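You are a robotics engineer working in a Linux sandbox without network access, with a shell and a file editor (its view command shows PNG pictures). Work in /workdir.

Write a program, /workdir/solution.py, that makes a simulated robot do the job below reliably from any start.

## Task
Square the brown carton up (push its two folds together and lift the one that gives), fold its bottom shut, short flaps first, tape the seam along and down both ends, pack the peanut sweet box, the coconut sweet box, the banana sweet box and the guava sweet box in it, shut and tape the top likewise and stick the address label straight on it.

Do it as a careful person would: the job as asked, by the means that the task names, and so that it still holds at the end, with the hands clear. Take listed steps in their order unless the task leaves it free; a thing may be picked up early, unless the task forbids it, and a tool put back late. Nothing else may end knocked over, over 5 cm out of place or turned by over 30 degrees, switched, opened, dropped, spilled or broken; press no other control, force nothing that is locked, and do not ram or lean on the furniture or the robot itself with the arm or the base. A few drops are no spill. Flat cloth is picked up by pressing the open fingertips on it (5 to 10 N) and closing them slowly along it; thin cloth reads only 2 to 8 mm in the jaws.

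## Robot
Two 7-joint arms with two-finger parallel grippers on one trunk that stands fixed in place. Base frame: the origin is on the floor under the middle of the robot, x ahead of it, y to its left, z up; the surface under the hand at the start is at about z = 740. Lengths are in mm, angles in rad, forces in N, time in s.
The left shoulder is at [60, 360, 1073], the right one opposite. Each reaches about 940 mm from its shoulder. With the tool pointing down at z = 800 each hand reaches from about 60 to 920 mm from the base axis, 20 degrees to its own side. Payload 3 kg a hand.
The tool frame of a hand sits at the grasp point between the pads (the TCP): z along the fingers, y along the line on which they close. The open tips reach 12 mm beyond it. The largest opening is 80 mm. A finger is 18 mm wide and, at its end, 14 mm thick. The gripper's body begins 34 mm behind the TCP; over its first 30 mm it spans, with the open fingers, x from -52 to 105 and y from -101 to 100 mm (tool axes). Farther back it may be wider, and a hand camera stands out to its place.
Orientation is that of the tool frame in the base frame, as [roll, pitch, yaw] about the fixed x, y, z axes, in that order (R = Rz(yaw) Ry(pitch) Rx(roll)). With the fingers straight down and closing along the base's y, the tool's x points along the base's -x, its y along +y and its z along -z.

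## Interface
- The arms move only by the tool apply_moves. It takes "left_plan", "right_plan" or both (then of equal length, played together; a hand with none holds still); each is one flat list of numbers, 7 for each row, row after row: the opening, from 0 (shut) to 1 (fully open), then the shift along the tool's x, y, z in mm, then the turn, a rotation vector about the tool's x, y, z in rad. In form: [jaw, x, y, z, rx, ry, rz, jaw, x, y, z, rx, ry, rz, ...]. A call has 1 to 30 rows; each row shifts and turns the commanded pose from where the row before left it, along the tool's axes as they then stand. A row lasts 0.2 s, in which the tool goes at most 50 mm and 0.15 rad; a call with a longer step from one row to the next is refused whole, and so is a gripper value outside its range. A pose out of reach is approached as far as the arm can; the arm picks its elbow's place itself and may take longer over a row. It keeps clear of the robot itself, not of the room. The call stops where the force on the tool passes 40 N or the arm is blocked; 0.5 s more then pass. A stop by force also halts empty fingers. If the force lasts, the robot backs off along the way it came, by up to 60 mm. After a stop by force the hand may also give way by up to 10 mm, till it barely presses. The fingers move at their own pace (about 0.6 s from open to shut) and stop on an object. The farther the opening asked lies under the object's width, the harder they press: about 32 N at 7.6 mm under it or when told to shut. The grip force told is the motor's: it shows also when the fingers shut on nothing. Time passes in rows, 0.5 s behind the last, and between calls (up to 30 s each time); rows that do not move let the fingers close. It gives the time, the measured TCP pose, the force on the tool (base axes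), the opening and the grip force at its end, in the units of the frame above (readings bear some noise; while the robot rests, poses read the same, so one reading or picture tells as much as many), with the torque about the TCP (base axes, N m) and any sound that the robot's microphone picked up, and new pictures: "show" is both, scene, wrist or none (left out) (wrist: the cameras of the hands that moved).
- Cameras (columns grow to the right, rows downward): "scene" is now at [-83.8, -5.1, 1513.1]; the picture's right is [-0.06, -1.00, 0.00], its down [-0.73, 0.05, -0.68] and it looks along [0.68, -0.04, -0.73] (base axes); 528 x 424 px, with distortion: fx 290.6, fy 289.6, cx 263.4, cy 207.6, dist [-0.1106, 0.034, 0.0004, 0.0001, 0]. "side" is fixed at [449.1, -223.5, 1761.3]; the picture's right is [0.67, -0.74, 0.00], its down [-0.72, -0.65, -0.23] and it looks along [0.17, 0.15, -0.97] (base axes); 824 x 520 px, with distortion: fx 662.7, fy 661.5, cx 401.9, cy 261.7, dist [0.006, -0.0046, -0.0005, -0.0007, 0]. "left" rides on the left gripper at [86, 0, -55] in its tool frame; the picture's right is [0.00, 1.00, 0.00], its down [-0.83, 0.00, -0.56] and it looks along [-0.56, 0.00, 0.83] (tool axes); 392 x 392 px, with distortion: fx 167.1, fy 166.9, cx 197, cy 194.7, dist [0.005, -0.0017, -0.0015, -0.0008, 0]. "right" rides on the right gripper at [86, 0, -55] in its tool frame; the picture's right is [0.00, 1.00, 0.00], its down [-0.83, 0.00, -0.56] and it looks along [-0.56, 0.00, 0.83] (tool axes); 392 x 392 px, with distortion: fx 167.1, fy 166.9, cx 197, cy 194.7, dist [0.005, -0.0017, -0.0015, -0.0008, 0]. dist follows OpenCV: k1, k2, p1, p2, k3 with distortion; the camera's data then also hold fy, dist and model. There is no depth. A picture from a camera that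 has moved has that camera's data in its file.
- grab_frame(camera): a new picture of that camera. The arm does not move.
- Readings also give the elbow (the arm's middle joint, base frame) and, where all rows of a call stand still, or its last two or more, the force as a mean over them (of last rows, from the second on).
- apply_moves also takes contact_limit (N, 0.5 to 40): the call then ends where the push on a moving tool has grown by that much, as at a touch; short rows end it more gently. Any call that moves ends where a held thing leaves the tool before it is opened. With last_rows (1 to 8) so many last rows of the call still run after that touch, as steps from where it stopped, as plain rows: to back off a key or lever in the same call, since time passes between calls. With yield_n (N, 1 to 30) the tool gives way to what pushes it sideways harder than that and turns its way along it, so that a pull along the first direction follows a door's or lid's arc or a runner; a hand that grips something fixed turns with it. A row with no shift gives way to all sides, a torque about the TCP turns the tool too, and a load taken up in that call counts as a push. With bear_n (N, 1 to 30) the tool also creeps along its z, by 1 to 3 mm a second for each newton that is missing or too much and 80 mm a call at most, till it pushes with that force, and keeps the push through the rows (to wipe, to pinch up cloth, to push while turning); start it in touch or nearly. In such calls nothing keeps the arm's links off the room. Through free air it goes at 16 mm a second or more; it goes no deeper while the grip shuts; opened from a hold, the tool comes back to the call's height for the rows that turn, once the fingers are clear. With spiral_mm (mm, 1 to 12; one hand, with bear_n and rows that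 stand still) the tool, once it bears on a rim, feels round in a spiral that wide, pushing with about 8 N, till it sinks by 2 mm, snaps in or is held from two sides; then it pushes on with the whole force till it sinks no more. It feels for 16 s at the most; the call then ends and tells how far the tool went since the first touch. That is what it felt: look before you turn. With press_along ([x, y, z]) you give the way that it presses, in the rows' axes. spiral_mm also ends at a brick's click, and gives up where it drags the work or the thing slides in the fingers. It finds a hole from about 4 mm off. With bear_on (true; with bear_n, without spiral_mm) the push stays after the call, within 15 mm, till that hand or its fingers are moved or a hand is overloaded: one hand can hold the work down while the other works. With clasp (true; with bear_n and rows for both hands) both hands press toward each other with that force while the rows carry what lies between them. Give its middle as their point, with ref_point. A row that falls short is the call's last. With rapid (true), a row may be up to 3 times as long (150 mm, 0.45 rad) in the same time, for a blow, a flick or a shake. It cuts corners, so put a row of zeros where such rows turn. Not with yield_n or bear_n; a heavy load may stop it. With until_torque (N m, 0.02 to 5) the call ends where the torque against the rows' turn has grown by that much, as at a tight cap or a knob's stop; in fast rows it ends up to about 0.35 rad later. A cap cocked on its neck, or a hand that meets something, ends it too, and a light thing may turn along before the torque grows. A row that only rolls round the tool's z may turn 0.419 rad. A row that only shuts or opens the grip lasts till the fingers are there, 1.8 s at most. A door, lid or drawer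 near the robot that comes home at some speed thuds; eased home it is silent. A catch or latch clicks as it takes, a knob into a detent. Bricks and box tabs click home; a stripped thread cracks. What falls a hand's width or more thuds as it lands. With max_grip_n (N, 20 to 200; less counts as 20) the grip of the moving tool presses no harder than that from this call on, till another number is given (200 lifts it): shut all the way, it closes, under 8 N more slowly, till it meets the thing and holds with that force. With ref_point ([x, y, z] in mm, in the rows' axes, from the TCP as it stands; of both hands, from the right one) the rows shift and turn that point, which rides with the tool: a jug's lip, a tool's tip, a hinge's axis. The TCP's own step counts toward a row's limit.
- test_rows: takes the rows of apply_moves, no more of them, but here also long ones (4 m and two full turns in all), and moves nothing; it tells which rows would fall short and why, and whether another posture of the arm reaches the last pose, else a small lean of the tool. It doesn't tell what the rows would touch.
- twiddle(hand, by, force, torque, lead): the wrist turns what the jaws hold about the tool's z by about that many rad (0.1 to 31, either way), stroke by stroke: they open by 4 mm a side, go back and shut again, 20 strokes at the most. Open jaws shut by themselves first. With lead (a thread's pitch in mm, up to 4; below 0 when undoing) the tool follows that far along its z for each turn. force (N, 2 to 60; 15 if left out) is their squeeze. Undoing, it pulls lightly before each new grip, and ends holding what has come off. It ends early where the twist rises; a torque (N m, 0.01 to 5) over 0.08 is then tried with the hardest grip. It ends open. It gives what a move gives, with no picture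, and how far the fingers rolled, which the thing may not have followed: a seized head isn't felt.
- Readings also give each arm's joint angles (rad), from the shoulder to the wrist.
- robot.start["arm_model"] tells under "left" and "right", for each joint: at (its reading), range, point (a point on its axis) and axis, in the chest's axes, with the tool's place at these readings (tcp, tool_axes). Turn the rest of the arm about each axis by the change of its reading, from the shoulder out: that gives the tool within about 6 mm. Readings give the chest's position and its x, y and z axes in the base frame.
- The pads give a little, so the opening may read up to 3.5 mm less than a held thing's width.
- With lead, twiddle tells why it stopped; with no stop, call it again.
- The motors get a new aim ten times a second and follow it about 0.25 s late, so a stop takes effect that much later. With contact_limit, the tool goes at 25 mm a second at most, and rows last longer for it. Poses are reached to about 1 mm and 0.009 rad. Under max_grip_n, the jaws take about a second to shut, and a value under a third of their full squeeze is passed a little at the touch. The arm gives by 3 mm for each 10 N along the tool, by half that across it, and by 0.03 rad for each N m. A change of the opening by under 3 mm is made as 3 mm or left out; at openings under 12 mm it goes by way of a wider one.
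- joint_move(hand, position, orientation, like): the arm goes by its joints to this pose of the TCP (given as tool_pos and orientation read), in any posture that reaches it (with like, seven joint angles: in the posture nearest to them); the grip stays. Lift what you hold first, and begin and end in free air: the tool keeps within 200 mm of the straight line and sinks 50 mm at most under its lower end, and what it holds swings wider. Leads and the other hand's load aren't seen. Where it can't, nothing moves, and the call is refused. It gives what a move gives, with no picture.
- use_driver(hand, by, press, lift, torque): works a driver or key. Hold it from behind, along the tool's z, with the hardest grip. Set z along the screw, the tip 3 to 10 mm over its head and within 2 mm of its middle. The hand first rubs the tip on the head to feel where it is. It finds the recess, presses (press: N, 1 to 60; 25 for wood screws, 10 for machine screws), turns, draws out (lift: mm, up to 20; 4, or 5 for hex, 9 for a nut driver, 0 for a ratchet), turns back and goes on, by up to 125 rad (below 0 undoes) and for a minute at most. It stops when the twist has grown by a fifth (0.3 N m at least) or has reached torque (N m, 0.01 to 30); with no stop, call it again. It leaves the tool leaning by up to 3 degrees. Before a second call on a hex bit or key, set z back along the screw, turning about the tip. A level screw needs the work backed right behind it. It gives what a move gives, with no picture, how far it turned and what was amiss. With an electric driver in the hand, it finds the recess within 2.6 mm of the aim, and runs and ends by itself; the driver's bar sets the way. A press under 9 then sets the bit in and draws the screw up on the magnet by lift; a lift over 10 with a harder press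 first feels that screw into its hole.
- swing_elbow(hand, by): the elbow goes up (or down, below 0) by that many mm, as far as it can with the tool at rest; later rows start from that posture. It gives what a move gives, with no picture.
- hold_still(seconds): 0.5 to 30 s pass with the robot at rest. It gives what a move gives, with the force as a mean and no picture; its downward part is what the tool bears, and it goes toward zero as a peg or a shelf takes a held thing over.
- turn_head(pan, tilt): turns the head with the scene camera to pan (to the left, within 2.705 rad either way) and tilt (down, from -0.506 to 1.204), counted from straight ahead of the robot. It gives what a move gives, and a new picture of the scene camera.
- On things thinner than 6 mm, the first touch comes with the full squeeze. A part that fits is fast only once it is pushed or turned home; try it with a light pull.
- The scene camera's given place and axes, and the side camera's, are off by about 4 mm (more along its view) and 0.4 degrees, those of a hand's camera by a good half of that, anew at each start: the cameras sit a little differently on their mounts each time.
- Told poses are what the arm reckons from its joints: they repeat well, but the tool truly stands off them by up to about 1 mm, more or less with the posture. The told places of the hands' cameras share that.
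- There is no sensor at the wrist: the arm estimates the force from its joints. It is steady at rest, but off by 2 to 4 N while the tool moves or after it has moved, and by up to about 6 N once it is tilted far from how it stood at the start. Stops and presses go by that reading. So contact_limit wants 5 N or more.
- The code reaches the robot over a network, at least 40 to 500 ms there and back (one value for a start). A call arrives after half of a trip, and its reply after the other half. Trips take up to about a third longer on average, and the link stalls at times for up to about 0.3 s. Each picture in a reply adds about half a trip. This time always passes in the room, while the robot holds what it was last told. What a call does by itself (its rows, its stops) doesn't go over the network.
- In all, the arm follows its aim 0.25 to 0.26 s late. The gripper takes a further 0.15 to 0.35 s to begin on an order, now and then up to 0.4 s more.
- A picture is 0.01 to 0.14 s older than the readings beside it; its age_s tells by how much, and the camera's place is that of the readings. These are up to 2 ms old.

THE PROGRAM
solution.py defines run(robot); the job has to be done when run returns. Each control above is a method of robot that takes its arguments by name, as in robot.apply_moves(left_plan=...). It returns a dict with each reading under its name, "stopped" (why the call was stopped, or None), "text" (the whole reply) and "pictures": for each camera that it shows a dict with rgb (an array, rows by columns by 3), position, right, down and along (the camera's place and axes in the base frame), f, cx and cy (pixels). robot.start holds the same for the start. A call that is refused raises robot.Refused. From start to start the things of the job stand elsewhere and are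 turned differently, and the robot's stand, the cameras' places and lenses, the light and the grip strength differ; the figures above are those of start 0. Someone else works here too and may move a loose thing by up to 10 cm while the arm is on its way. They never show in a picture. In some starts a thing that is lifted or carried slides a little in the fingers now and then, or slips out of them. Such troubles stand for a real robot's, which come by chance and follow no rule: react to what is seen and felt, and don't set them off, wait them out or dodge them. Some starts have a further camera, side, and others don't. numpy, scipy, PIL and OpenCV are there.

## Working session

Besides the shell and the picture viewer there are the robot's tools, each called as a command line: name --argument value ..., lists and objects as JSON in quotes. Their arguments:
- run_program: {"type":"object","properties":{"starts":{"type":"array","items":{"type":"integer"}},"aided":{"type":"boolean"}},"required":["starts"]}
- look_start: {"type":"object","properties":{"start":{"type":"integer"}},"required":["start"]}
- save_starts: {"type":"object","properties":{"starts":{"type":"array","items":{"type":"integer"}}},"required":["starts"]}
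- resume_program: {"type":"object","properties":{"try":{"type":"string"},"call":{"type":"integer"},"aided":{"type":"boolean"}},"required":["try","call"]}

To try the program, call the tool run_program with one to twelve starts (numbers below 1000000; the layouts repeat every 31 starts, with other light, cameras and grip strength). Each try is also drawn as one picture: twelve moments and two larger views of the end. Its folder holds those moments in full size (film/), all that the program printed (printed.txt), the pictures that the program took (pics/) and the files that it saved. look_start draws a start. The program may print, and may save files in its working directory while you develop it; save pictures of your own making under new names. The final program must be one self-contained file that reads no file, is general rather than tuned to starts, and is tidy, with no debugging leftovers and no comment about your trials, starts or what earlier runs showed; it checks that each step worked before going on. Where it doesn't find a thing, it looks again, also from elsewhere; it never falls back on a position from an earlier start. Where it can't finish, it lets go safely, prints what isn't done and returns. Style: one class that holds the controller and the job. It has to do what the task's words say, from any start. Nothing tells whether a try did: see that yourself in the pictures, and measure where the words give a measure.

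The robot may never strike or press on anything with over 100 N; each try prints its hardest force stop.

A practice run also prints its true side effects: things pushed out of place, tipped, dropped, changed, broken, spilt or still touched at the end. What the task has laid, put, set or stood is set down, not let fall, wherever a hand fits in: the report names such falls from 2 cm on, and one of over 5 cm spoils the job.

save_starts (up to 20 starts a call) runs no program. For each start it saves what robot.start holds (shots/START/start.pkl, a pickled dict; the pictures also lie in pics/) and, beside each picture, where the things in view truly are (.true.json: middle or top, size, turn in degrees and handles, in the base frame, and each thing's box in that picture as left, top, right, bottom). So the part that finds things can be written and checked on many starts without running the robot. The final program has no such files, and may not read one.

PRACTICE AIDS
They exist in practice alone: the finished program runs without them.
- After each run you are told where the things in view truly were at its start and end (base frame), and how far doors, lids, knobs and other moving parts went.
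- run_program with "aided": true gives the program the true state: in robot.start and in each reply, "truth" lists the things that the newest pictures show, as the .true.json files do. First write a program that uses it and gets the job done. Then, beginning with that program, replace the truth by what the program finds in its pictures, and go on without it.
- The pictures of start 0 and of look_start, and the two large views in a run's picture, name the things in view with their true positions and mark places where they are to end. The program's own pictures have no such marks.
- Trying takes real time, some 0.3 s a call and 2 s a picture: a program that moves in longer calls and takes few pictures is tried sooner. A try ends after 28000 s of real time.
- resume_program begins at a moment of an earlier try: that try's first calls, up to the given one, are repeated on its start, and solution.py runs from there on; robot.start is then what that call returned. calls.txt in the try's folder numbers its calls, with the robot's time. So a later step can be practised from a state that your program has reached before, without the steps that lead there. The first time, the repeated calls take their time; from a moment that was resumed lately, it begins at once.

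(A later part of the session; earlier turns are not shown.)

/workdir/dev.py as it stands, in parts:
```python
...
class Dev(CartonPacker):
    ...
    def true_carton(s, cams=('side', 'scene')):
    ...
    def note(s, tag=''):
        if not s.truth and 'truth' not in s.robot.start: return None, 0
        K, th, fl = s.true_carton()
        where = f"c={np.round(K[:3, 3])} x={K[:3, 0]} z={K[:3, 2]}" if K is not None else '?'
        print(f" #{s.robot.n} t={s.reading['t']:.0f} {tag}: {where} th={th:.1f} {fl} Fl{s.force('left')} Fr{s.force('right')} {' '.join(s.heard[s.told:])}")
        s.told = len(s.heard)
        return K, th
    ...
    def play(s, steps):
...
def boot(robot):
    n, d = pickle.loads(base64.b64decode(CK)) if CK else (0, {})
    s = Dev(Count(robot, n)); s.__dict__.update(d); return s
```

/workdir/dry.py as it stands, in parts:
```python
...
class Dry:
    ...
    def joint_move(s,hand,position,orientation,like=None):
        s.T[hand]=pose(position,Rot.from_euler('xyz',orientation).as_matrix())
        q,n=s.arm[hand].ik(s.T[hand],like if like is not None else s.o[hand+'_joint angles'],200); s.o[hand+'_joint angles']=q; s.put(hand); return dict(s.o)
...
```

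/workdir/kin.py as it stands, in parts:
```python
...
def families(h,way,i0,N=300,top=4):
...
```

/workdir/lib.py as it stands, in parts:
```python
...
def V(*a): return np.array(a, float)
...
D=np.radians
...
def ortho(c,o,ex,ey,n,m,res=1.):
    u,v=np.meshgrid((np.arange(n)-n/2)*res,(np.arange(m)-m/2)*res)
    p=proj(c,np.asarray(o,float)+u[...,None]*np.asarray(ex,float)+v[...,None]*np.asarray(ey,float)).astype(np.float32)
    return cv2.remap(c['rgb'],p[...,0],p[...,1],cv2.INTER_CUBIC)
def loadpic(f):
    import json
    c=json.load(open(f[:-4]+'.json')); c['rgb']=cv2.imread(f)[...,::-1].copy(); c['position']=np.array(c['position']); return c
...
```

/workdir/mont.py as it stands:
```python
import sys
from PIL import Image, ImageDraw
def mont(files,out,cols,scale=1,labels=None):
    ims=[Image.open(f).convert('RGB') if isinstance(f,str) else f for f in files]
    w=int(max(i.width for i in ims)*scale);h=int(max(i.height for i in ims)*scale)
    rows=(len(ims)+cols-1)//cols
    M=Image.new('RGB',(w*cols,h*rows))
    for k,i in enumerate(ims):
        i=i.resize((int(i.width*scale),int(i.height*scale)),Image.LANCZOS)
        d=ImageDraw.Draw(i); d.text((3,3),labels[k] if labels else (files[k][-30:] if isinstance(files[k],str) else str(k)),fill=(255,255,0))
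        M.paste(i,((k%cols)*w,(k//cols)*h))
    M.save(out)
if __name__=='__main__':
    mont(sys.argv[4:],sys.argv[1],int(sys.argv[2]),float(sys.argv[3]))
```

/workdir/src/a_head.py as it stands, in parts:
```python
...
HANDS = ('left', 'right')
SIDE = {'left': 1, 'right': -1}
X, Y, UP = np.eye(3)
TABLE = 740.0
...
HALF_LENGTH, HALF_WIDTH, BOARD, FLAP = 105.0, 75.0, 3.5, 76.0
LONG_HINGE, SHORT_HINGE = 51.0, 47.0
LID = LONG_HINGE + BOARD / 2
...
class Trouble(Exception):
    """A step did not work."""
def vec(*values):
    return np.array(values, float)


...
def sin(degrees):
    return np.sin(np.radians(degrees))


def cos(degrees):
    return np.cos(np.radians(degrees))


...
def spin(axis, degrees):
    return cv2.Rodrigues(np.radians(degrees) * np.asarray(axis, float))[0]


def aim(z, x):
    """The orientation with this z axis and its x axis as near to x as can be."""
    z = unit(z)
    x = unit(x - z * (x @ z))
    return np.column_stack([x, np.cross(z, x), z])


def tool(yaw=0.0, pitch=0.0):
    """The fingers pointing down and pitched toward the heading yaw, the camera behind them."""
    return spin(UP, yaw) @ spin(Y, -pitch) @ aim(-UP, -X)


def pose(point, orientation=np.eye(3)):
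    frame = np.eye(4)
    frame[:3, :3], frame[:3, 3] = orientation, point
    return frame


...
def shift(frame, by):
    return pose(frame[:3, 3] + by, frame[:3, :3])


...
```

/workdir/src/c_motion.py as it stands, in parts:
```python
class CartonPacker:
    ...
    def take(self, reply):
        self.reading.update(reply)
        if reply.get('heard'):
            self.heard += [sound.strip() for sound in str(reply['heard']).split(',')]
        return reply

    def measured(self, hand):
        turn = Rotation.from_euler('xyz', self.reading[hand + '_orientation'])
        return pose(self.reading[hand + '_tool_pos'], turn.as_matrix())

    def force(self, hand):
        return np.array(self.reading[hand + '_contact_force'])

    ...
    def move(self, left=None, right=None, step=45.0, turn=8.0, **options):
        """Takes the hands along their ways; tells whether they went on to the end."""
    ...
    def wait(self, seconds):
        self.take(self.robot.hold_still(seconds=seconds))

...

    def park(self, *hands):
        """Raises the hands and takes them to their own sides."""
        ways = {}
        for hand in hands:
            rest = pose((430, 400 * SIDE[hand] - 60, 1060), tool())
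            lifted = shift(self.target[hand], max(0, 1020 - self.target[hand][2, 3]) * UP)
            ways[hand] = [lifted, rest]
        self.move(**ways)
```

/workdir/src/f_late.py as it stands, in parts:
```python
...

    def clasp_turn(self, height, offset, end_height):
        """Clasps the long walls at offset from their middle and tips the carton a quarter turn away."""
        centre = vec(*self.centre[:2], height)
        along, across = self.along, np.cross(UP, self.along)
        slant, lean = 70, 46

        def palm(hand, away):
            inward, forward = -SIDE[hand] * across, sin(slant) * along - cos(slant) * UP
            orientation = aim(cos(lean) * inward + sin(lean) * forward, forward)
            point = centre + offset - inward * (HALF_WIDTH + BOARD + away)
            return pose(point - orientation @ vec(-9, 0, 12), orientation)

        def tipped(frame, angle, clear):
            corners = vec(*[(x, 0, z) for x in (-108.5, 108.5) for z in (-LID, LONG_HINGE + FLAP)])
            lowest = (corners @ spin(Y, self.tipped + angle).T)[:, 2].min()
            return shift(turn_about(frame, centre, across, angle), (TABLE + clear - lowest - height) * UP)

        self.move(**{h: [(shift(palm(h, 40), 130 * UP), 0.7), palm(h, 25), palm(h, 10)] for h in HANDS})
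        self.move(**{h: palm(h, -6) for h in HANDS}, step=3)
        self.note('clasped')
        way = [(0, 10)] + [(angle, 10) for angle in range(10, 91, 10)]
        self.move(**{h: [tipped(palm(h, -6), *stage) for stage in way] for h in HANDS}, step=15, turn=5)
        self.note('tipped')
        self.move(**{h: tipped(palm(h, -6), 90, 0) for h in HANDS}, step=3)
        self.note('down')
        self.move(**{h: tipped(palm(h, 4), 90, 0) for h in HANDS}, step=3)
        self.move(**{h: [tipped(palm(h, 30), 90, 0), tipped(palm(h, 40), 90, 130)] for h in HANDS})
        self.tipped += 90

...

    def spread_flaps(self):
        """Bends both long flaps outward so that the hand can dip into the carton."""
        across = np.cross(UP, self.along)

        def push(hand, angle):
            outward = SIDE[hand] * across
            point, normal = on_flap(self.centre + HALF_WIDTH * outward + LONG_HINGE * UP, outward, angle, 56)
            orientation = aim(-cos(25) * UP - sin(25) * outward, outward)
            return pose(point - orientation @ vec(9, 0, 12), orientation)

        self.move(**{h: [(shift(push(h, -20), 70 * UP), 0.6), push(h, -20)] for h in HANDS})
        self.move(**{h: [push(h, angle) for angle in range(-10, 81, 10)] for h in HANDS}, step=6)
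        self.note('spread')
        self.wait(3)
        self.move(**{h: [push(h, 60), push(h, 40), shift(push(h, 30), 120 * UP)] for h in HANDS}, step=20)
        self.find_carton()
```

resume_program --try "055_start22" --call 295 --aided true

```text
start 22: the program ran to its end; ended at 403 s after 13 calls; force stops 0; side effects: none; picture: runs/057_start22/film.png
truly, at the start (base frame, mm): brown carton middle [556.0, -105.0, 742.0], turned -90.0 degrees; peanut sweet box middle [448.0, 73.0, 759.0], turned -55.0 degrees; brown carton inside top [512.0, -105.0, 818.0], turned -90.0 degrees; coconut sweet box middle [478.0, 246.0, 757.0], turned -126.0 degrees; banana sweet box middle [556.0, 143.0, 755.0], turned -169.0 degrees; guava sweet box middle [770.0, 1.0, 758.0], turned 15.0 degrees; address label middle [713.0, 110.0, 815.0], turned -90.0 degrees; brown carton back top flap middle [644.0, -256.0, 751.0], turned to 0.0 degrees (shut 90.0, open 0.0); brown carton back wall middle [555.0, -255.0, 751.0], turned to 178.0 degrees (shut 90.0, open 0.0); label feeder middle [746.0, 110.0, 777.0], turned -90.0 degrees; brown carton back bottom flap middle [466.0, -255.0, 751.0], turned to 0.0 degrees (shut 90.0, open 0.0); brown carton front top flap middle [645.0, -106.0, 742.0], turned to 0.0 degrees (shut 90.0, open 0.0); brown carton left top flap middle [641.0, -76.0, 748.0], turned to 0.0 degrees (shut 90.0, open 0.0); brown carton left wall middle [556.0, -75.0, 748.0], turned to 2.0 degrees (shut 90.0, open 0.0); brown carton front bottom flap middle [467.0, -105.0, 742.0], turned to 0.0 degrees (shut 90.0, open 0.0); red tape gun middle [614.0, -566.0, 769.0], turned 10.0 degrees
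truly, at the end (base frame, mm): brown carton middle [556.0, -152.0, 866.0], turned -179.0 degrees; peanut sweet box middle [448.0, 73.0, 759.0], turned -55.0 degrees; brown carton inside top [557.0, -229.0, 911.0], turned -179.0 degrees; coconut sweet box middle [478.0, 246.0, 757.0], turned -126.0 degrees; banana sweet box middle [556.0, 143.0, 755.0], turned -169.0 degrees; guava sweet box middle [770.0, 1.0, 758.0], turned 15.0 degrees; address label middle [713.0, 110.0, 815.0], turned -90.0 degrees; brown carton back bottom flap middle [552.0, -268.0, 917.0], turned to 90.3 degrees (shut 90.0, open 0.0); brown carton back wall middle [553.0, -306.0, 866.0], turned to 92.5 degrees (shut 90.0, open 0.0); brown carton right bottom flap middle [486.0, -232.0, 913.0], turned to 90.0 degrees (shut 90.0, open 0.0); brown carton right wall middle [447.0, -231.0, 866.0], turned to 87.5 degrees (shut 90.0, open 0.0); brown carton front bottom flap middle [557.0, -190.0, 917.0], turned to 90.3 degrees (shut 90.0, open 0.0); brown carton left bottom flap middle [623.0, -226.0, 913.0], turned to 90.0 degrees (shut 90.0, open 0.0); brown carton back top flap middle [553.0, -303.0, 778.0], turned to 3.9 degrees (shut 90.0, open 0.0); brown carton right top flap middle [447.0, -231.0, 782.0], turned to 0.0 degrees (shut 90.0, open 0.0); red tape gun middle [613.0, -567.0, 769.0], turned 10.0 degrees
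truly, parts that move: brown carton back top flap turns from 90 (shut) to 0 (open) degrees: 0 at the start, 0 to 3.9 on the way, 3.9 at the end; brown carton back wall turns from 90 (shut) to 0 (open) degrees: 178 at the start, 92.5 to 178 on the way, 92.5 at the end; brown carton back bottom flap turns from 90 (shut) to 0 (open) degrees: 0 at the start, 0 to 90.3 on the way, 90.3 at the end; brown carton front top flap turns from 90 (shut) to 0 (open) degrees: 0 at the start, 0 to 0.7 on the way, 0.7 at the end; brown carton left top flap turns from 90 (shut) to 0 (open) degrees: 0 at the start, 0 to 0 on the way, 0 at the end; brown carton left wall turns from 90 (shut) to 0 (open) degrees: 2 at the start, 2 to 87.5 on the way, 87.5 at the end; brown carton front bottom flap turns from 90 (shut) to 0 (open) degrees: 0 at the start, 0 to 90.3 on the way, 90.3 at the end; brown carton left bottom flap turns from 90 (shut) to 0 (open) degrees: 90 at the start, 90 to 90 on the way, 90 at the end
STEP gun call 295 t 388
STEP turn_over call 305 t 402
 #306 t=402 find: c=[ 554. -229.  866.] x=[-1.   -0.02  0.  ] z=[-0. -0. -1.] th=87.5 kB=90 kt=4 fB=90 lB=90 rB=90 rt=0 Fl[-0.6 -1.6 -0.2] Fr[-0.6 -0.5 -1.5] 
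TROUBLE out of reach: left hand would fall short: row 17, 18, 19, 20 (row 17: joint 2, 5 at its end (1 is at the shoulder); short by 9.0 mm and 0.052 rad; no clear posture reaches the last pose from here; it does with the tool turned by [0.175, 0.192, -0.07] rad about the base axes)
 #308 t=402 trouble: c=[ 554. -229.  866.] x=[-1.   -0.02  0.  ] z=[-0. -0. -1.] th=87.5 kB=90 kt=4 fB=90 lB=90 rB=90 rt=0 Fl[-0.6 -1.6 -0.2] Fr[-0.6 -0.5 -1.5] 
left [ 429.1  340.2 1060.3] [-2.332, 0.712, 2.447, 2.615, -0.473, 1.15, 0.45]
right [ 429.6 -460.2 1058.2] [-0.33, -0.497, 0.059, 2.604, 0.038, 1.031, -0.295]
```

```bash
cd /workdir; cat > t1.py <<'E'
exec(open('kin.py').read())
up=V(0,0,1)
def P(h,c,sl,lean,cam=1,lift=0):
    sg=1 if h=='left' else -1; n=V(0,-sg,0); u=V(np.sin(D(sl)),0,-np.cos(D(sl)))
    R=aim(np.cos(D(lean))*n+np.sin(D(lean))*u,cam*u)
    return pose(c-n*78+up*lift-R@V(-9*cam,0,12),R)
for h in H:
  for cx,cy in((520,-150),(520,-250),(580,-230),(640,-150),(640,-250)):
    out=[]
    for s0 in(70,60,45):
      for lean in(46,):
        c=V(cx,cy,866)
        way=[P(h,c,s0,lean,lift=100),P(h,c,s0,lean),P(h,c,s0-40,lean,lift=50),P(h,c,s0-90,lean,lift=-18)]
        f=families(h,way,1,N=60,top=1)
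        out.append(f"{s0}/{lean}:{f[0][0]:.2f}"+str(np.round(f[0][2][1],1)) if f else f"{s0}/{lean}:--")
    print(h,cx,cy,*out)
E
time python3 t1.py
```

```text
left 520 -150 70/46:-- 60/46:-- 45/46:0.25[-0.7  1.6  1.3  2.2 -2.7  0.6  0.1]
left 520 -250 70/46:-- 60/46:-- 45/46:0.26[-0.4  1.6  1.3  2.  -2.7  0.7  0.2]
left 580 -230 70/46:-- 60/46:-- 45/46:0.27[-0.4  1.6  1.3  1.8 -2.6  0.5  0.1]
left 640 -150 70/46:-21.35[0.5 0.6 0.1 1.9 2.8 0.7 1.9] 60/46:-0.73[ 1.3  0.8 -0.7  1.9  2.8  0.8 -3.6] 45/46:0.32[ 1.   0.7 -0.4  1.8  2.4  0.5 -3.4]
left 640 -250 70/46:-- 60/46:-0.84[ 1.3  0.9 -0.7  1.6  2.8  0.5 -3.6] 45/46:0.29[ 0.7  0.8  0.1  1.5  2.5  0.2 -3.6]
right 520 -150 70/46:0.03[ 1.6 -1.7 -2.   2.8 -0.1 -0.5 -3.2] 60/46:0.10[ 1.5 -1.7 -2.1  2.4 -2.4  0.2 -0.8] 45/46:0.37[-1.5  1.5  1.1  2.5 -2.1  0.1 -0.7]
right 520 -250 70/46:0.22[-1.9  1.7  0.9  2.6 -1.6 -0.  -2. ] 60/46:0.32[ 1.4 -1.5 -2.2  2.6 -1.5 -0.1 -1.7] 45/46:0.33[ 1.3 -1.5 -2.1  2.6 -1.4  0.2 -1.6]
right 580 -230 70/46:0.30[ 1.6 -1.5 -2.2  2.5 -1.2 -0.3 -2.1] 60/46:0.38[ 1.7 -1.3 -2.2  2.4 -1.3 -0.2 -1.7] 45/46:0.45[ 1.7 -1.1 -1.8  2.5  0.7 -0.  -3.1]
right 640 -150 70/46:0.17[ 1.9 -1.7 -1.9  2.4 -0.  -0.4 -3.1] 60/46:0.24[ 1.9 -1.5 -1.9  2.4  0.2 -0.3 -3. ] 45/46:0.42[ 2.  -1.2 -2.1  2.3 -0.7 -0.2 -1.8]
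right 640 -250 70/46:0.21[ 1.6 -1.6 -1.8  2.4  0.5 -0.1 -3.6] 60/46:0.40[ 1.7 -1.4 -1.9  2.4  0.4 -0.1 -3.2] 45/46:0.63[-1.4  1.1  1.2  2.4  0.3  0.  -2.8]
real	0m3.208s
user	0m3.032s
sys	0m0.103s
```

```bash
cd /workdir; python3 - <<'P'
import re
s=open('src/c_motion.py').read()
s=s[:s.index("    def park(")]+'''    def park(self, *hands):
        """Raises the hands, takes them to their own sides and sets the arms in their usual posture."""
        ways = {}
        for hand in hands:
            lifted = shift(self.target[hand], max(0, 1020 - self.target[hand][2, 3]) * UP)
            ways[hand] = [lifted, pose((430, 400 * SIDE[hand] - 60, 1060), tool())]
        self.move(**ways)
        for hand in hands:
            usual = vec(0.15 * SIDE[hand] - 0.15, -0.5, 0, 2.6, 0, 1.05, 0.15 * SIDE[hand] - 0.15)
            if np.abs(self.reading[hand + '_joint angles'] - usual).max() > 0.5:
                self.take(self.robot.joint_move(hand=hand, position=self.target[hand][:3, 3].tolist(),
                                                orientation=[np.pi, 0.0, np.pi], like=usual.tolist()))

'''
open('src/c_motion.py','w').write(s)
s=open('src/f_late.py').read()
a=s.index("    def clasp_turn"); b=s.index("    def spread_flaps")
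s=s[:a]+'''    def tip_over(self, start, height, offset):
        """Tips the carton a quarter turn away from the robot, clasped by its long walls at offset from the middle.

        The right hand's two fingers turn it; the left hand's shut fingers are the pivot.
        """
        centre = vec(*self.centre[:2], height)
        along, across = self.along, np.cross(UP, self.along)
        outline = vec(*[(x, 0, z) for x in (-108.5, 108.5) for z in (-LID, LONG_HINGE + FLAP)])

        def palm(hand, angle, away, clear):
            inward = -SIDE[hand] * across
            slant = 65 - angle if hand == 'right' else 0
            forward = sin(slant) * along - cos(slant) * UP
            orientation = aim(cos(47) * inward + sin(47) * forward, forward)
            middle = vec(*centre[:2], TABLE + clear - (outline @ spin(Y, start + angle).T)[:, 2].min())
            point = middle + spin(across, angle) @ offset - inward * (HALF_WIDTH + BOARD + away)
            return pose(point - orientation @ vec(-9, 0, 12), orientation)

        def both(*stages, **options):
            self.move(**{hand: [palm(hand, *stage) for stage in stages] for hand in HANDS}, **options)

        self.move(left=(palm('left', 0, 40, 130), 0.0), right=(palm('right', 0, 40, 130), 0.7))
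        both((0, 25, 0), (0, 10, 0))
        both((0, -6, 0), step=3)
        self.note('clasped')
        both(*[(angle, -6, 10) for angle in range(0, 91, 10)], step=15, turn=5)
        self.note('tipped')
        both((90, -6, 0), (90, 4, 0), step=3)
        both((90, 30, 0), (90, 40, 130))

    def turn_over(self):
        self.find_carton()
        self.tip_over(180, TABLE + LONG_HINGE + FLAP, vec(0, 0, 0))
        self.find_carton()
        self.tip_over(270, TABLE + HALF_LENGTH + BOARD, 45 * UP - 20 * self.along)
        self.find_carton()

'''+s[b:]
open('src/f_late.py','w').write(s)
P
cat > exp/f1.py <<'E'

def run(robot):
    s = boot(robot)
    s.play([('park', lambda s: s.park('left', 'right')), 'turn_over', 'spread_flaps'])
E
./mk exp/f1.py 057 turn_over
```

```text
try 057_start22 call 305 ['305 402.2 s apply_moves\n']
```

resume_program --try "057_start22" --call 305 --aided true

```text
start 22: the program ran to its end; ended at 420 s after 14 calls; force stops 1, the hardest at 65 N; side effects: parcel is still touched; parcel back is still touched; picture: runs/058_start22/film.png
truly, at the start (base frame, mm): brown carton middle [556.0, -105.0, 742.0], turned -90.0 degrees; peanut sweet box middle [448.0, 73.0, 759.0], turned -55.0 degrees; brown carton inside top [512.0, -105.0, 818.0], turned -90.0 degrees; coconut sweet box middle [478.0, 246.0, 757.0], turned -126.0 degrees; banana sweet box middle [556.0, 143.0, 755.0], turned -169.0 degrees; guava sweet box middle [770.0, 1.0, 758.0], turned 15.0 degrees; address label middle [713.0, 110.0, 815.0], turned -90.0 degrees; brown carton back top flap middle [644.0, -256.0, 751.0], turned to 0.0 degrees (shut 90.0, open 0.0); brown carton back wall middle [555.0, -255.0, 751.0], turned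 to 178.0 degrees (shut 90.0, open 0.0); label feeder middle [746.0, 110.0, 777.0], turned -90.0 degrees; brown carton back bottom flap middle [466.0, -255.0, 751.0], turned to 0.0 degrees (shut 90.0, open 0.0); brown carton front top flap middle [645.0, -106.0, 742.0], turned to 0.0 degrees (shut 90.0, open 0.0); brown carton left top flap middle [641.0, -76.0, 748.0], turned to 0.0 degrees (shut 90.0, open 0.0); brown carton left wall middle [556.0, -75.0, 748.0], turned to 2.0 degrees (shut 90.0, open 0.0); brown carton front bottom flap middle [467.0, -105.0, 742.0], turned to 0.0 degrees (shut 90.0, open 0.0); red tape gun middle [614.0, -566.0, 769.0], turned 10.0 degrees
truly, at the end (base frame, mm): brown carton middle [568.0, -156.0, 866.0], turned 177.0 degrees; peanut sweet box middle [448.0, 73.0, 759.0], turned -55.0 degrees; brown carton inside top [565.0, -233.0, 911.0], turned 177.0 degrees; coconut sweet box middle [478.0, 246.0, 757.0], turned -126.0 degrees; banana sweet box middle [556.0, 143.0, 755.0], turned -169.0 degrees; guava sweet box middle [770.0, 1.0, 758.0], turned 15.0 degrees; address label middle [713.0, 110.0, 815.0], turned -90.0 degrees; brown carton back bottom flap middle [556.0, -271.0, 917.0], turned to 90.3 degrees (shut 90.0, open 0.0); brown carton back wall middle [555.0, -310.0, 866.0], turned to 92.5 degrees (shut 90.0, open 0.0); brown carton front bottom flap middle [567.0, -195.0, 917.0], turned to 90.3 degrees (shut 90.0, open 0.0); brown carton right bottom flap middle [493.0, -231.0, 913.0], turned to 90.0 degrees (shut 90.0, open 0.0); brown carton left bottom flap middle [630.0, -235.0, 913.0], turned to 90.0 degrees (shut 90.0, open 0.0); brown carton front top flap middle [568.0, -157.0, 778.0], turned to 0.3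 degrees (shut 90.0, open 0.0); brown carton right wall middle [455.0, -228.0, 866.0], turned to 87.5 degrees (shut 90.0, open 0.0); brown carton back top flap middle [555.0, -307.0, 778.0], turned to 3.1 degrees (shut 90.0, open 0.0); brown carton left wall middle [668.0, -238.0, 866.0], turned to 87.5 degrees (shut 90.0, open 0.0)
truly, parts that move: brown carton back top flap turns from 90 (shut) to 0 (open) degrees: 0 at the start, 0 to 3.9 on the way, 3.1 at the end; brown carton back wall turns from 90 (shut) to 0 (open) degrees: 178 at the start, 92.5 to 178 on the way, 92.5 at the end; brown carton back bottom flap turns from 90 (shut) to 0 (open) degrees: 0 at the start, 0 to 90.3 on the way, 90.3 at the end; brown carton front top flap turns from 90 (shut) to 0 (open) degrees: 0 at the start, 0 to 0.7 on the way, 0.3 at the end; brown carton left top flap turns from 90 (shut) to 0 (open) degrees: 0 at the start, 0 to 0 on the way, 0 at the end; brown carton left wall turns from 90 (shut) to 0 (open) degrees: 2 at the start, 2 to 87.5 on the way, 87.5 at the end; brown carton front bottom flap turns from 90 (shut) to 0 (open) degrees: 0 at the start, 0 to 90.3 on the way, 90.3 at the end; brown carton left bottom flap turns from 90 (shut) to 0 (open) degrees: 90 at the start, 90 to 90 on the way, 90 at the end
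STEP park call 305 t 402
STEP turn_over call 308 t 409
 #309 t=409 find: c=[ 554. -229.  866.] x=[-1.   -0.02  0.  ] z=[-0. -0. -1.] th=87.5 kB=90 kt=4 fB=90 lB=90 rB=90 rt=0 Fl[ 0.4  0.7 -1.9] Fr[-0.2  0.   0.1] 
 #316 t=416 clasped: c=[ 555. -229.  866.] x=[-1.   -0.02 -0.  ] z=[ 0.  0. -1.] th=87.5 kB=90 kt=4 fB=90 ft=1 lB=90 rB=90 Fl[ 0.1 11.3 -2. ] Fr[ -1.2 -13.7  -0.8] 
TROUBLE stopped: stopped in row 15 (right hand): the force on the tool passed its limit at 65 N (the readings are from after the stop); the commanded pose is now the measured one
 #319 t=420 trouble: c=[ 562. -232.  866.] x=[-1.    0.06 -0.  ] z=[ 0.  0. -1.] th=87.5 kB=90 kt=3 fB=90 ft=0 lB=90 rB=90 Fl[ 2.4  0.6 -0.5] Fr[0.8 0.4 1.9] 
left [ 556.8 -135.6  909.2] [0.627, 0.541, 0.134, 1.857, 1.192, 0.494, -1.838]
right [ 559.9 -322.1  921.1] [1.644, -0.763, -1.778, 2.41, 0.03, 0.62, -1.841]
```

```bash
cd /workdir; ls runs/058_start22/film runs/058_start22/pics | head -40; python3 mont.py v/m.png 2 1 $(ls runs/058_start22/pics/*_side.png | tail -2) $(ls runs/058_start22/film/*.png | tail -4 | sed -n '1p;3p')
```

```text
runs/058_start22/film:
00_387s.png
01_387s.png
02_387s.png
03_409s.png
04_409s.png
05_409s.png
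06_409s.png
07_409s.png
08_409s.png
09_420s.png
10_420s.png
11_420s.png

runs/058_start22/pics:
364_side.json
364_side.png
371_side.json
371_side.png
374_side.json
374_side.png
```

View /workdir/v/m.png

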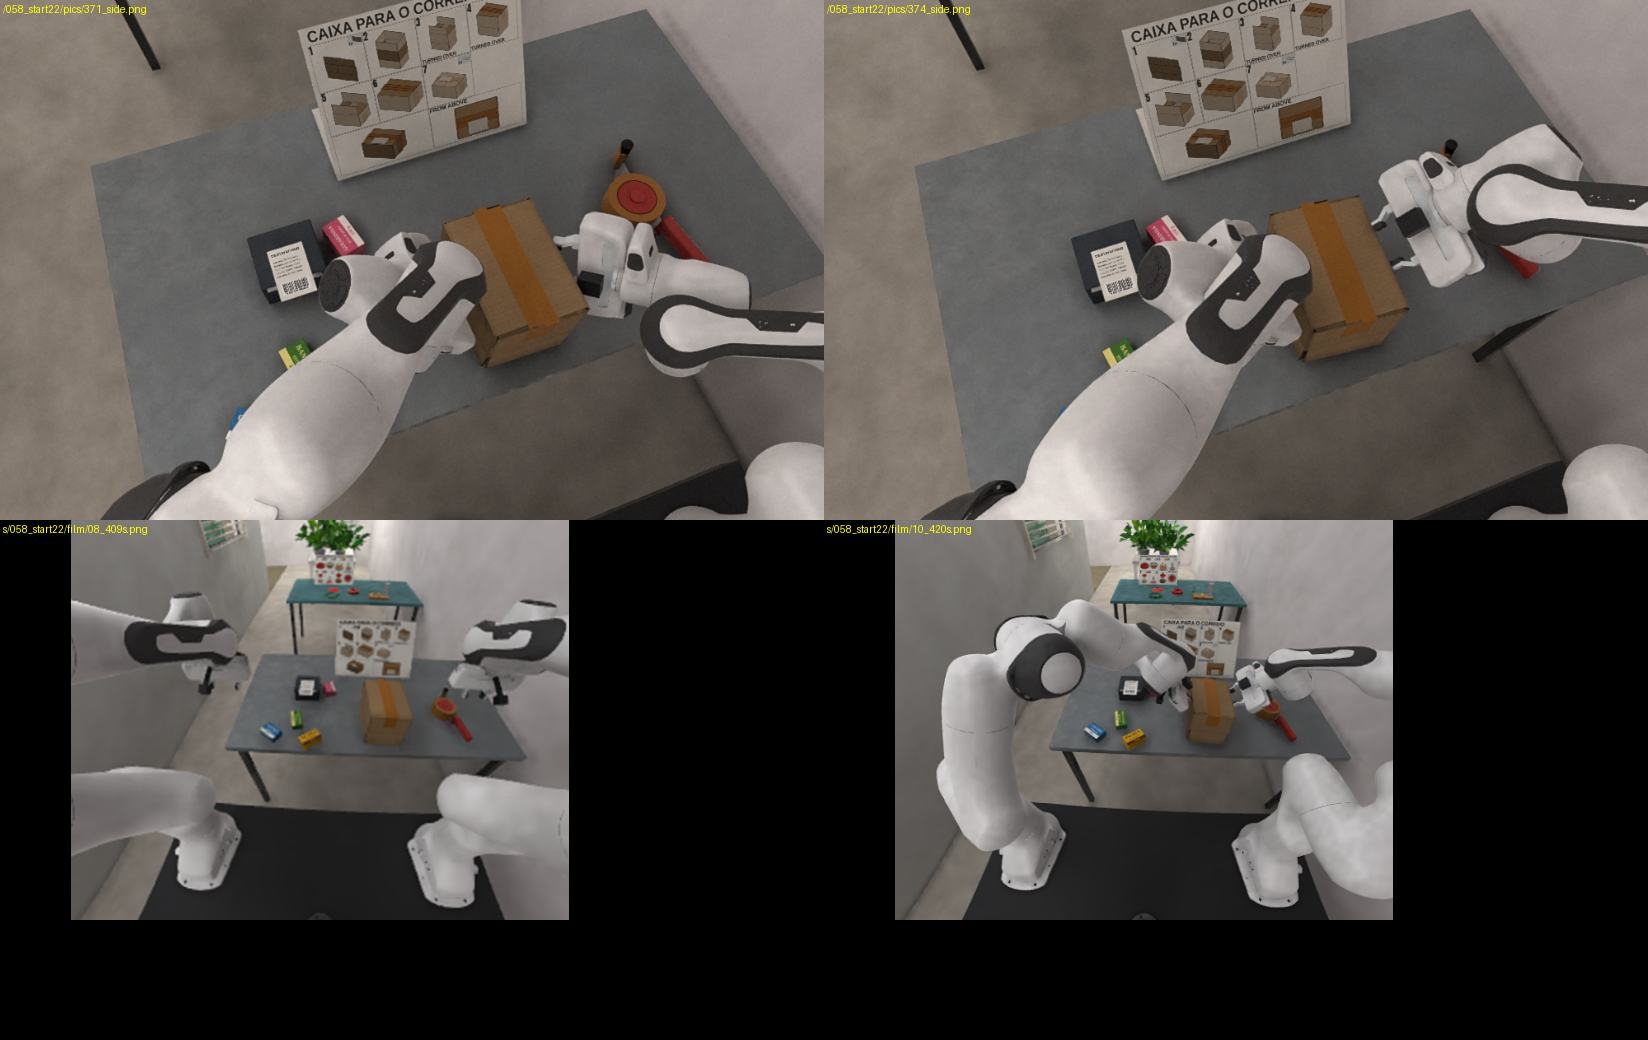

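```bash
cd /workdir; cat > exp/f2.py <<'E'

def run(robot):
    s = boot(robot)
    mv = s.move
    def slow(left=None, right=None, **k):
        if isinstance(left, list) and len(left) > 8:
            for a, b in list(zip(left, right))[:7]:
                mv(left=a, right=b, **k); s.note('x'); print('     elbow', s.reading['right_elbow'], s.reading['right_joint angles'], s.measured('right')[:3, 3] - s.target['right'][:3, 3])
            raise Trouble('end')
        return mv(left, right, **k)
    s.move = slow; s.checkpoint = lambda n: None
    s.play(['turn_over'])
E
./mk exp/f2.py 058 turn_over; python3 - <<'P'
exec(open('lib.py').read())
ims=[]
for i in (22,0,3,16):
    c=loadpic(f'shots/{i}/pics/000_scene.png')
    im=ortho(c,[1200,0,0],[0,-1,0],[-1,0,0],500,400,6.).copy()
    for y in range(-1200,1201,200): cv2.line(im,(int(250-y/6),390),(int(250-y/6),400),(255,255,0)); cv2.putText(im,str(y//100),(int(245-y/6),385),0,.35,(255,255,0))
    ims.append(im)
cv2.imwrite('v/m.png',np.vstack([np.hstack(ims[:2]),np.hstack(ims[2:])])[...,::-1])
P
```

```text
try 058_start22 call 308 ['308 408.6 s joint_move\n']
```

resume_program --try "058_start22" --call 308 --aided true

```text
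start 22: the program ran to its end; ended at 425 s after 30 calls; force stops 0; side effects: parcel is still touched; parcel back is still touched; parcel back bottom is still touched; picture: runs/059_start22/film.png
truly, at the start (base frame, mm): brown carton middle [556.0, -105.0, 742.0], turned -90.0 degrees; peanut sweet box middle [448.0, 73.0, 759.0], turned -55.0 degrees; brown carton inside top [512.0, -105.0, 818.0], turned -90.0 degrees; coconut sweet box middle [478.0, 246.0, 757.0], turned -126.0 degrees; banana sweet box middle [556.0, 143.0, 755.0], turned -169.0 degrees; guava sweet box middle [770.0, 1.0, 758.0], turned 15.0 degrees; address label middle [713.0, 110.0, 815.0], turned -90.0 degrees; brown carton back top flap middle [644.0, -256.0, 751.0], turned to 0.0 degrees (shut 90.0, open 0.0); brown carton back wall middle [555.0, -255.0, 751.0], turned to 178.0 degrees (shut 90.0, open 0.0); label feeder middle [746.0, 110.0, 777.0], turned -90.0 degrees; brown carton back bottom flap middle [466.0, -255.0, 751.0], turned to 0.0 degrees (shut 90.0, open 0.0); brown carton front top flap middle [645.0, -106.0, 742.0], turned to 0.0 degrees (shut 90.0, open 0.0); brown carton left top flap middle [641.0, -76.0, 748.0], turned to 0.0 degrees (shut 90.0, open 0.0); brown carton left wall middle [556.0, -75.0, 748.0], turned to 2.0 degrees (shut 90.0, open 0.0); brown carton front bottom flap middle [467.0, -105.0, 742.0], turned to 0.0 degrees (shut 90.0, open 0.0); red tape gun middle [614.0, -566.0, 769.0], turned 10.0 degrees
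truly, at the end (base frame, mm): brown carton middle [575.0, -156.0, 867.0], turned 174.0 degrees; peanut sweet box middle [448.0, 73.0, 759.0], turned -55.0 degrees; brown carton inside top [567.0, -233.0, 911.0], turned 174.0 degrees; coconut sweet box middle [478.0, 246.0, 757.0], turned -126.0 degrees; banana sweet box middle [556.0, 143.0, 755.0], turned -169.0 degrees; guava sweet box middle [770.0, 1.0, 758.0], turned 15.0 degrees; address label middle [713.0, 110.0, 815.0], turned -90.0 degrees; brown carton back bottom flap middle [557.0, -270.0, 917.0], turned to 90.3 degrees (shut 90.0, open 0.0); brown carton back wall middle [553.0, -308.0, 866.0], turned to 92.5 degrees (shut 90.0, open 0.0); brown carton front bottom flap middle [571.0, -194.0, 917.0], turned to 90.3 degrees (shut 90.0, open 0.0); brown carton right bottom flap middle [496.0, -227.0, 913.0], turned to 90.0 degrees (shut 90.0, open 0.0); brown carton left bottom flap middle [633.0, -238.0, 913.0], turned to 90.0 degrees (shut 90.0, open 0.0); brown carton right wall middle [458.0, -222.0, 866.0], turned to 87.5 degrees (shut 90.0, open 0.0); brown carton front top flap middle [575.0, -156.0, 778.0], turned to 0.7 degrees (shut 90.0, open 0.0); brown carton back top flap middle [554.0, -303.0, 777.0], turned to 7.4 degrees (shut 90.0, open 0.0); brown carton left wall middle [670.0, -243.0, 866.0], turned to 87.5 degrees (shut 90.0, open 0.0)
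truly, parts that move: brown carton back top flap turns from 90 (shut) to 0 (open) degrees: 0 at the start, 0 to 7.5 on the way, 7.4 at the end; brown carton back wall turns from 90 (shut) to 0 (open) degrees: 178 at the start, 92.5 to 178 on the way, 92.5 at the end; brown carton back bottom flap turns from 90 (shut) to 0 (open) degrees: 0 at the start, 0 to 90.3 on the way, 90.3 at the end; brown carton front top flap turns from 90 (shut) to 0 (open) degrees: 0 at the start, 0 to 0.7 on the way, 0.7 at the end; brown carton left top flap turns from 90 (shut) to 0 (open) degrees: 0 at the start, 0 to 0 on the way, 0 at the end; brown carton left wall turns from 90 (shut) to 0 (open) degrees: 2 at the start, 2 to 87.5 on the way, 87.5 at the end; brown carton front bottom flap turns from 90 (shut) to 0 (open) degrees: 0 at the start, 0 to 90.3 on the way, 90.3 at the end; brown carton right bottom flap turns from 90 (shut) to 0 (open) degrees: 90 at the start, 90 to 90 on the way, 90 at the end
 0.  ] z=[-0. -0. -1.] th=87.5 kB=90 kt=4 fB=90 lB=90 rB=90 rt=0 Fl[-0.9  0.8 -1.3] Fr[-0.4 -0.1 -0.8] 
 #316 t=416 clasped: c=[ 555. -229.  866.] x=[-1.   -0.01 -0.  ] z=[ 0. -0. -1.] th=87.5 kB=90 kt=4 fB=90 ft=1 lB=90 rB=90 Fl[ 0.5 11.4 -2.7] Fr[ -1.5 -13.7  -1. ] 
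 #319 t=417 x: c=[ 555. -229.  866.] x=[-1.   -0.01 -0.  ] z=[-0.  0. -1.] th=87.5 kB=90 kt=4 fB=90 ft=1 lB=90 rB=90 Fl[ 0.5  9.5 -2.9] Fr[ -0.5 -13.1  -2. ] 
     elbow [120.0, -681.0, 1087.0] [1.532, -1.403, -2.065, 2.662, -0.545, -0.262, -2.569] [ 0.03 -5.59 -1.11]
 #322 t=419 x: c=[ 556. -229.  866.] x=[-1.   -0.01  0.  ] z=[ 0. -0. -1.] th=87.5 kB=90 kt=3 fB=90 ft=1 lB=90 rB=90 Fl[ 1.2 11.1 -1.7] Fr[ -1.2 -15.   -2.8] 
     elbow [129.8, -669.1, 1150.9] [1.55, -1.222, -1.965, 2.683, -0.407, -0.197, -2.393] [ 0.8  -6.2  -0.72]
 #325 t=420 x: c=[ 562. -227.  874.] x=[-1.    0.06 -0.  ] z=[ 0.01  0.12 -0.99] th=87.5 kB=90 kt=3 fB=90 ft=1 lB=90 rB=90 Fl[ 1.   8.8 -0.7] Fr[ -3.  -10.6  -3.7] 
     elbow [130.1, -653.0, 1199.0] [1.541, -1.086, -1.869, 2.667, -0.3, -0.051, -2.236] [ 0.4  -4.11 -0.92]
 #328 t=421 x: c=[ 563. -227.  873.] x=[-1.    0.08 -0.  ] z=[ 0.01  0.1  -1.  ] th=87.5 kB=90 kt=3 fB=90 ft=1 lB=90 rB=90 Fl[ 1.4  9.2 -1.3] Fr[ -0.9 -11.8  -3.2] 
     elbow [132.1, -632.0, 1239.0] [1.538, -0.963, -1.78, 2.635, -0.115, 0.101, -2.175] [ 0.65 -4.41 -0.6 ]
 #331 t=422 x: c=[ 563. -230.  870.] x=[-1.    0.09 -0.  ] z=[ 0.    0.05 -1.  ] th=87.5 kB=90 kt=3 fB=90 ft=1 lB=90 rB=90 Fl[ 1.8  9.1 -1.1] Fr[ -2.1 -10.9  -3.2] 
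     elbow [135.8, -613.0, 1265.1] [1.55, -0.874, -1.747, 2.573, -0.052, 0.279, -2.049] [ 0.85 -5.22 -0.52]
 #334 t=424 x: c=[ 564. -230.  869.] x=[-1.   0.1 -0. ] z=[ 0.    0.03 -1.  ] th=87.5 kB=90 kt=3 fB=90 ft=1 lB=90 rB=90 Fl[ 2.5  9.  -1. ] Fr[ -1.3 -11.    1.1] 
     elbow [146.0, -597.0, 1281.1] [1.59, -0.806, -1.752, 2.499, -0.005, 0.447, -1.936] [ 0.82 -5.03  1.2 ]
 #337 t=425 x: c=[ 564. -232.  866.] x=[-0.99  0.1  -0.  ] z=[ 0.  0. -1.] th=87.5 kB=90 kt=7 fB=90 ft=1 lB=90 rB=90 Fl[ 2.7  7.5 -1. ] Fr[ -8.9 -11.2  31.4] 
     elbow [156.0, -584.8, 1289.1] [1.637, -0.764, -1.775, 2.421, 0.028, 0.602, -1.848] [ 1.77 -5.74 11.31]
TROUBLE end
 #338 t=425 trouble: c=[ 564. -232.  866.] x=[-0.99  0.1  -0.  ] z=[ 0.  0. -1.] th=87.5 kB=90 kt=7 fB=90 ft=1 lB=90 rB=90 Fl[ 2.7  7.5 -1. ] Fr[ -8.9 -11.2  31.4] 
left [ 553.9 -137.5  910.8] [0.632, 0.539, 0.133, 1.857, 1.192, 0.492, -1.838]
right [ 557.6 -322.   921.4] [1.637, -0.764, -1.775, 2.421, 0.028, 0.602, -1.848]
```

View /workdir/v/m.png

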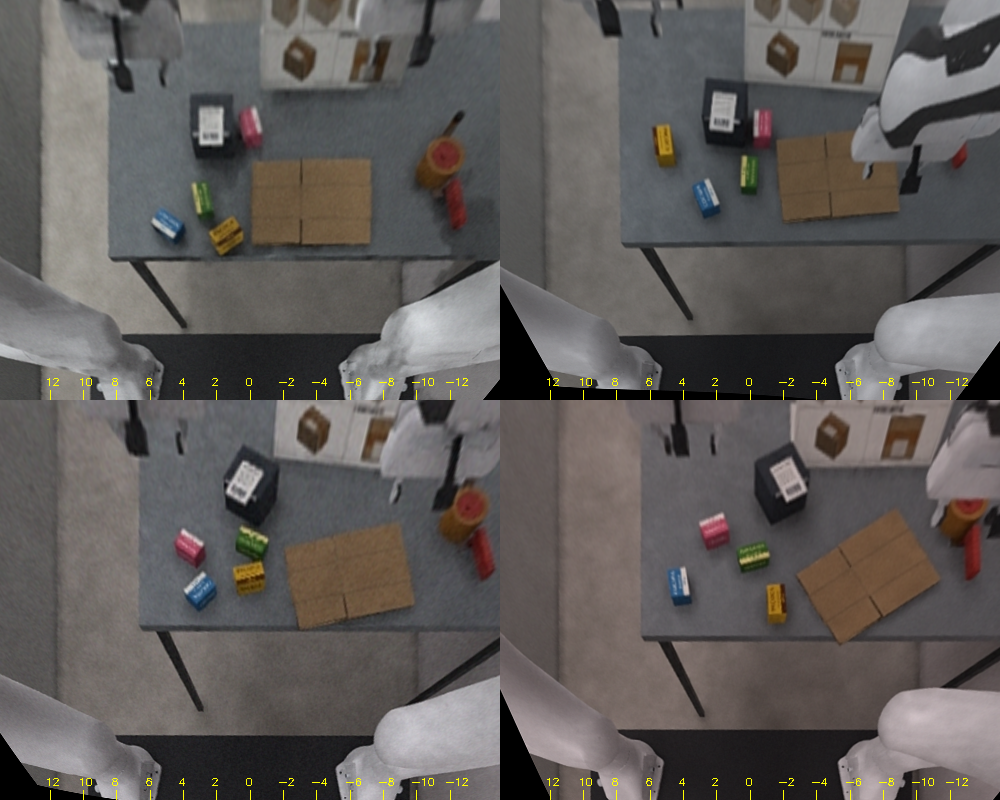

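```bash
cd /workdir; cat > exp/f2.py <<'E'

def run(robot):
    s = boot(robot)
    def z():
        K = s.true_carton(('side',))[0]; return (round(s.reading['t'] - t0, 1), round(K[2, 3] - 866), round(K[1, 2], 2)) if K is not None else None
    for lean, cam, jaw, press, kw in ((47, 1, .7, 6, {}), (47, 1, .7, 13, {}), (35, 1, .7, 6, {}), (25, -1, .7, 6, {}), (35, 1, .7, 2, dict(clasp=True, bear_n=12))):
        s.find_carton(); across = np.cross(UP, s.along)
        def palm(h, away, up=0):
            n = -SIDE[h] * across; R = aim(cos(lean) * n - sin(lean) * UP, -cam * UP)
            return pose(s.centre + (up + 10) * UP - n * (78.5 + away) - R @ vec(-9 * cam, 0, 12), R)
        try:
            s.move(**{h: [(palm(h, 50, 100), jaw), palm(h, 10)] for h in HANDS})
            s.move(**{h: palm(h, -press) for h in HANDS}, step=3); t0 = s.reading['t']
            s.move(**{h: palm(h, -press, 25) for h in HANDS}, step=10, **kw); r = [z()]
            for w in (1, 2): s.wait(w); r.append(z())
            print('>>', lean, cam, press, kw, r, s.force('left'), s.force('right'))
            s.move(**{h: [palm(h, -press), palm(h, 10)] for h in HANDS}, step=6); s.move(**{h: palm(h, 50, 100) for h in HANDS})
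        except Trouble as e: print(e)
E
./mk exp/f2.py 058 turn_over
```

```text
try 058_start22 call 308 ['308 408.6 s joint_move\n']
```

resume_program --try "058_start22" --call 308 --aided true

```text
start 22: the program ran to its end; ended at 473 s after 66 calls; force stops 0; side effects: none; picture: runs/060_start22/film.png
truly, at the start (base frame, mm): brown carton middle [556.0, -105.0, 742.0], turned -90.0 degrees; peanut sweet box middle [448.0, 73.0, 759.0], turned -55.0 degrees; brown carton inside top [512.0, -105.0, 818.0], turned -90.0 degrees; coconut sweet box middle [478.0, 246.0, 757.0], turned -126.0 degrees; banana sweet box middle [556.0, 143.0, 755.0], turned -169.0 degrees; guava sweet box middle [770.0, 1.0, 758.0], turned 15.0 degrees; address label middle [713.0, 110.0, 815.0], turned -90.0 degrees; brown carton back top flap middle [644.0, -256.0, 751.0], turned to 0.0 degrees (shut 90.0, open 0.0); brown carton back wall middle [555.0, -255.0, 751.0], turned to 178.0 degrees (shut 90.0, open 0.0); label feeder middle [746.0, 110.0, 777.0], turned -90.0 degrees; brown carton back bottom flap middle [466.0, -255.0, 751.0], turned to 0.0 degrees (shut 90.0, open 0.0); brown carton front top flap middle [645.0, -106.0, 742.0], turned to 0.0 degrees (shut 90.0, open 0.0); brown carton left top flap middle [641.0, -76.0, 748.0], turned to 0.0 degrees (shut 90.0, open 0.0); brown carton left wall middle [556.0, -75.0, 748.0], turned to 2.0 degrees (shut 90.0, open 0.0); brown carton front bottom flap middle [467.0, -105.0, 742.0], turned to 0.0 degrees (shut 90.0, open 0.0); red tape gun middle [614.0, -566.0, 769.0], turned 10.0 degrees
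truly, at the end (base frame, mm): brown carton middle [556.0, -154.0, 866.0], turned -179.0 degrees; peanut sweet box middle [448.0, 73.0, 759.0], turned -55.0 degrees; brown carton inside top [558.0, -231.0, 911.0], turned -179.0 degrees; coconut sweet box middle [478.0, 246.0, 757.0], turned -126.0 degrees; banana sweet box middle [556.0, 143.0, 755.0], turned -169.0 degrees; guava sweet box middle [770.0, 1.0, 758.0], turned 15.0 degrees; address label middle [713.0, 110.0, 815.0], turned -90.0 degrees; brown carton back bottom flap middle [552.0, -269.0, 917.0], turned to 90.2 degrees (shut 90.0, open 0.0); brown carton front bottom flap middle [557.0, -192.0, 917.0], turned to 90.2 degrees (shut 90.0, open 0.0); brown carton back wall middle [553.0, -308.0, 866.0], turned to 92.6 degrees (shut 90.0, open 0.0); brown carton right bottom flap middle [486.0, -234.0, 913.0], turned to 89.9 degrees (shut 90.0, open 0.0); brown carton left bottom flap middle [623.0, -228.0, 913.0], turned to 89.9 degrees (shut 90.0, open 0.0); brown carton front top flap middle [556.0, -154.0, 778.0], turned to 0.6 degrees (shut 90.0, open 0.0); brown carton back top flap middle [553.0, -305.0, 778.0], turned to 3.7 degrees (shut 90.0, open 0.0); brown carton left wall middle [661.0, -228.0, 866.0], turned to 87.4 degrees (shut 90.0, open 0.0); brown carton right wall middle [447.0, -233.0, 866.0], turned to 87.4 degrees (shut 90.0, open 0.0)
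truly, parts that move: brown carton back top flap turns from 90 (shut) to 0 (open) degrees: 0 at the start, 0 to 3.9 on the way, 3.7 at the end; brown carton back wall turns from 90 (shut) to 0 (open) degrees: 178 at the start, 92.5 to 178 on the way, 92.6 at the end; brown carton back bottom flap turns from 90 (shut) to 0 (open) degrees: 0 at the start, 0 to 90.3 on the way, 90.2 at the end; brown carton front top flap turns from 90 (shut) to 0 (open) degrees: 0 at the start, 0 to 0.7 on the way, 0.6 at the end; brown carton left top flap turns from 90 (shut) to 0 (open) degrees: 0 at the start, 0 to 0 on the way, 0 at the end; brown carton left wall turns from 90 (shut) to 0 (open) degrees: 2 at the start, 2 to 87.5 on the way, 87.4 at the end; brown carton front bottom flap turns from 90 (shut) to 0 (open) degrees: 0 at the start, 0 to 90.3 on the way, 90.2 at the end; brown carton right bottom flap turns from 90 (shut) to 0 (open) degrees: 90 at the start, 89.9 to 90 on the way, 89.9 at the end
 #309 t=409 find: c=[ 554. -229.  866.] x=[-1.   -0.02  0.  ] z=[-0. -0. -1.] th=87.5 kB=90 kt=4 fB=90 lB=90 rB=90 rt=0 Fl[-0.9  0.8 -1.3] Fr[-0.4 -0.1 -0.8] 
>> 47 1 6 {} [(1.3, 0, np.float64(0.0)), (3.0, 0, np.float64(0.0)), (5.8, 0, np.float64(-0.0))] [ 0.5 11.7 -4.1] [ -1.5 -14.1  -1. ]
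 #325 t=424 find: c=[ 554. -230.  866.] x=[-1.   -0.02 -0.  ] z=[ 0.  0. -1.] th=87.5 kB=90 kt=4 fB=90 ft=1 lB=90 rB=90 Fl[ 1.8 -1.7 -1.7] Fr[-1.  -0.7 -0.9] 
>> 47 1 13 {} [(1.3, 0, np.float64(0.0)), (3.0, 0, np.float64(0.0)), (5.7, 0, np.float64(-0.0))] [ 1.1 27.  -3.2] [ -0.7 -28.2  -1.3]
 #341 t=439 find: c=[ 554. -230.  866.] x=[-1.   -0.02 -0.  ] z=[ 0. -0. -1.] th=87.5 kB=90 kt=4 fB=90 ft=1 lB=90 rB=90 Fl[ 1.2 -2.2 -0.8] Fr[-1.6  0.1 -1. ] 
>> 35 1 6 {} [(1.3, 0, np.float64(-0.0)), (3.0, 0, np.float64(-0.0)), (5.7, 0, np.float64(-0.0))] [ 1.4 12.  -1.6] [ -1.2 -13.4  -1.7]
 #357 t=452 find: c=[ 554. -230.  866.] x=[-1.   -0.02 -0.  ] z=[ 0. -0. -1.] th=87.5 kB=90 kt=4 fB=90 ft=1 lB=90 rB=90 Fl[ 3.1 -1.8 -2.4] Fr[-1.1 -0.8 -2.5] 
>> 25 -1 6 {} [(1.3, 0, np.float64(0.0)), (3.0, 0, np.float64(-0.0)), (5.7, 0, np.float64(0.0))] [ 2.9 13.8 -3.3] [ -2.3 -15.9  -2. ]
 #373 t=472 find: c=[ 554. -231.  866.] x=[-1.   -0.02 -0.  ] z=[ 0. -0. -1.] th=87.4 kB=90 kt=4 fB=90 ft=1 lB=90 rB=90 Fl[ 1.9 -0.8 -2.2] Fr[-1.7 -0.3 -1.7] 
out of reach: left hand would fall short: row 1, 2, 3, 4, 5, 6, 7, 8, 9, 10, 11, 12, 13, 14, 15, 16, 17, 18, 19, 20, 21, 22, 23 (row 1: joint 2, 7 at its end (1 is at the shoulder); short by 1.0 mm and 0.07 rad; another posture of the arm reaches the last pose)
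right hand would fall short: row 12, 13, 14, 15, 16, 17, 18, 19, 20, 21, 22, 23, 24, 25, 26 (row 12: joint 7 at its end (1 is at the shoulder); short by 0.0 mm and 0.07 rad; another posture of the arm reaches the last pose)
```

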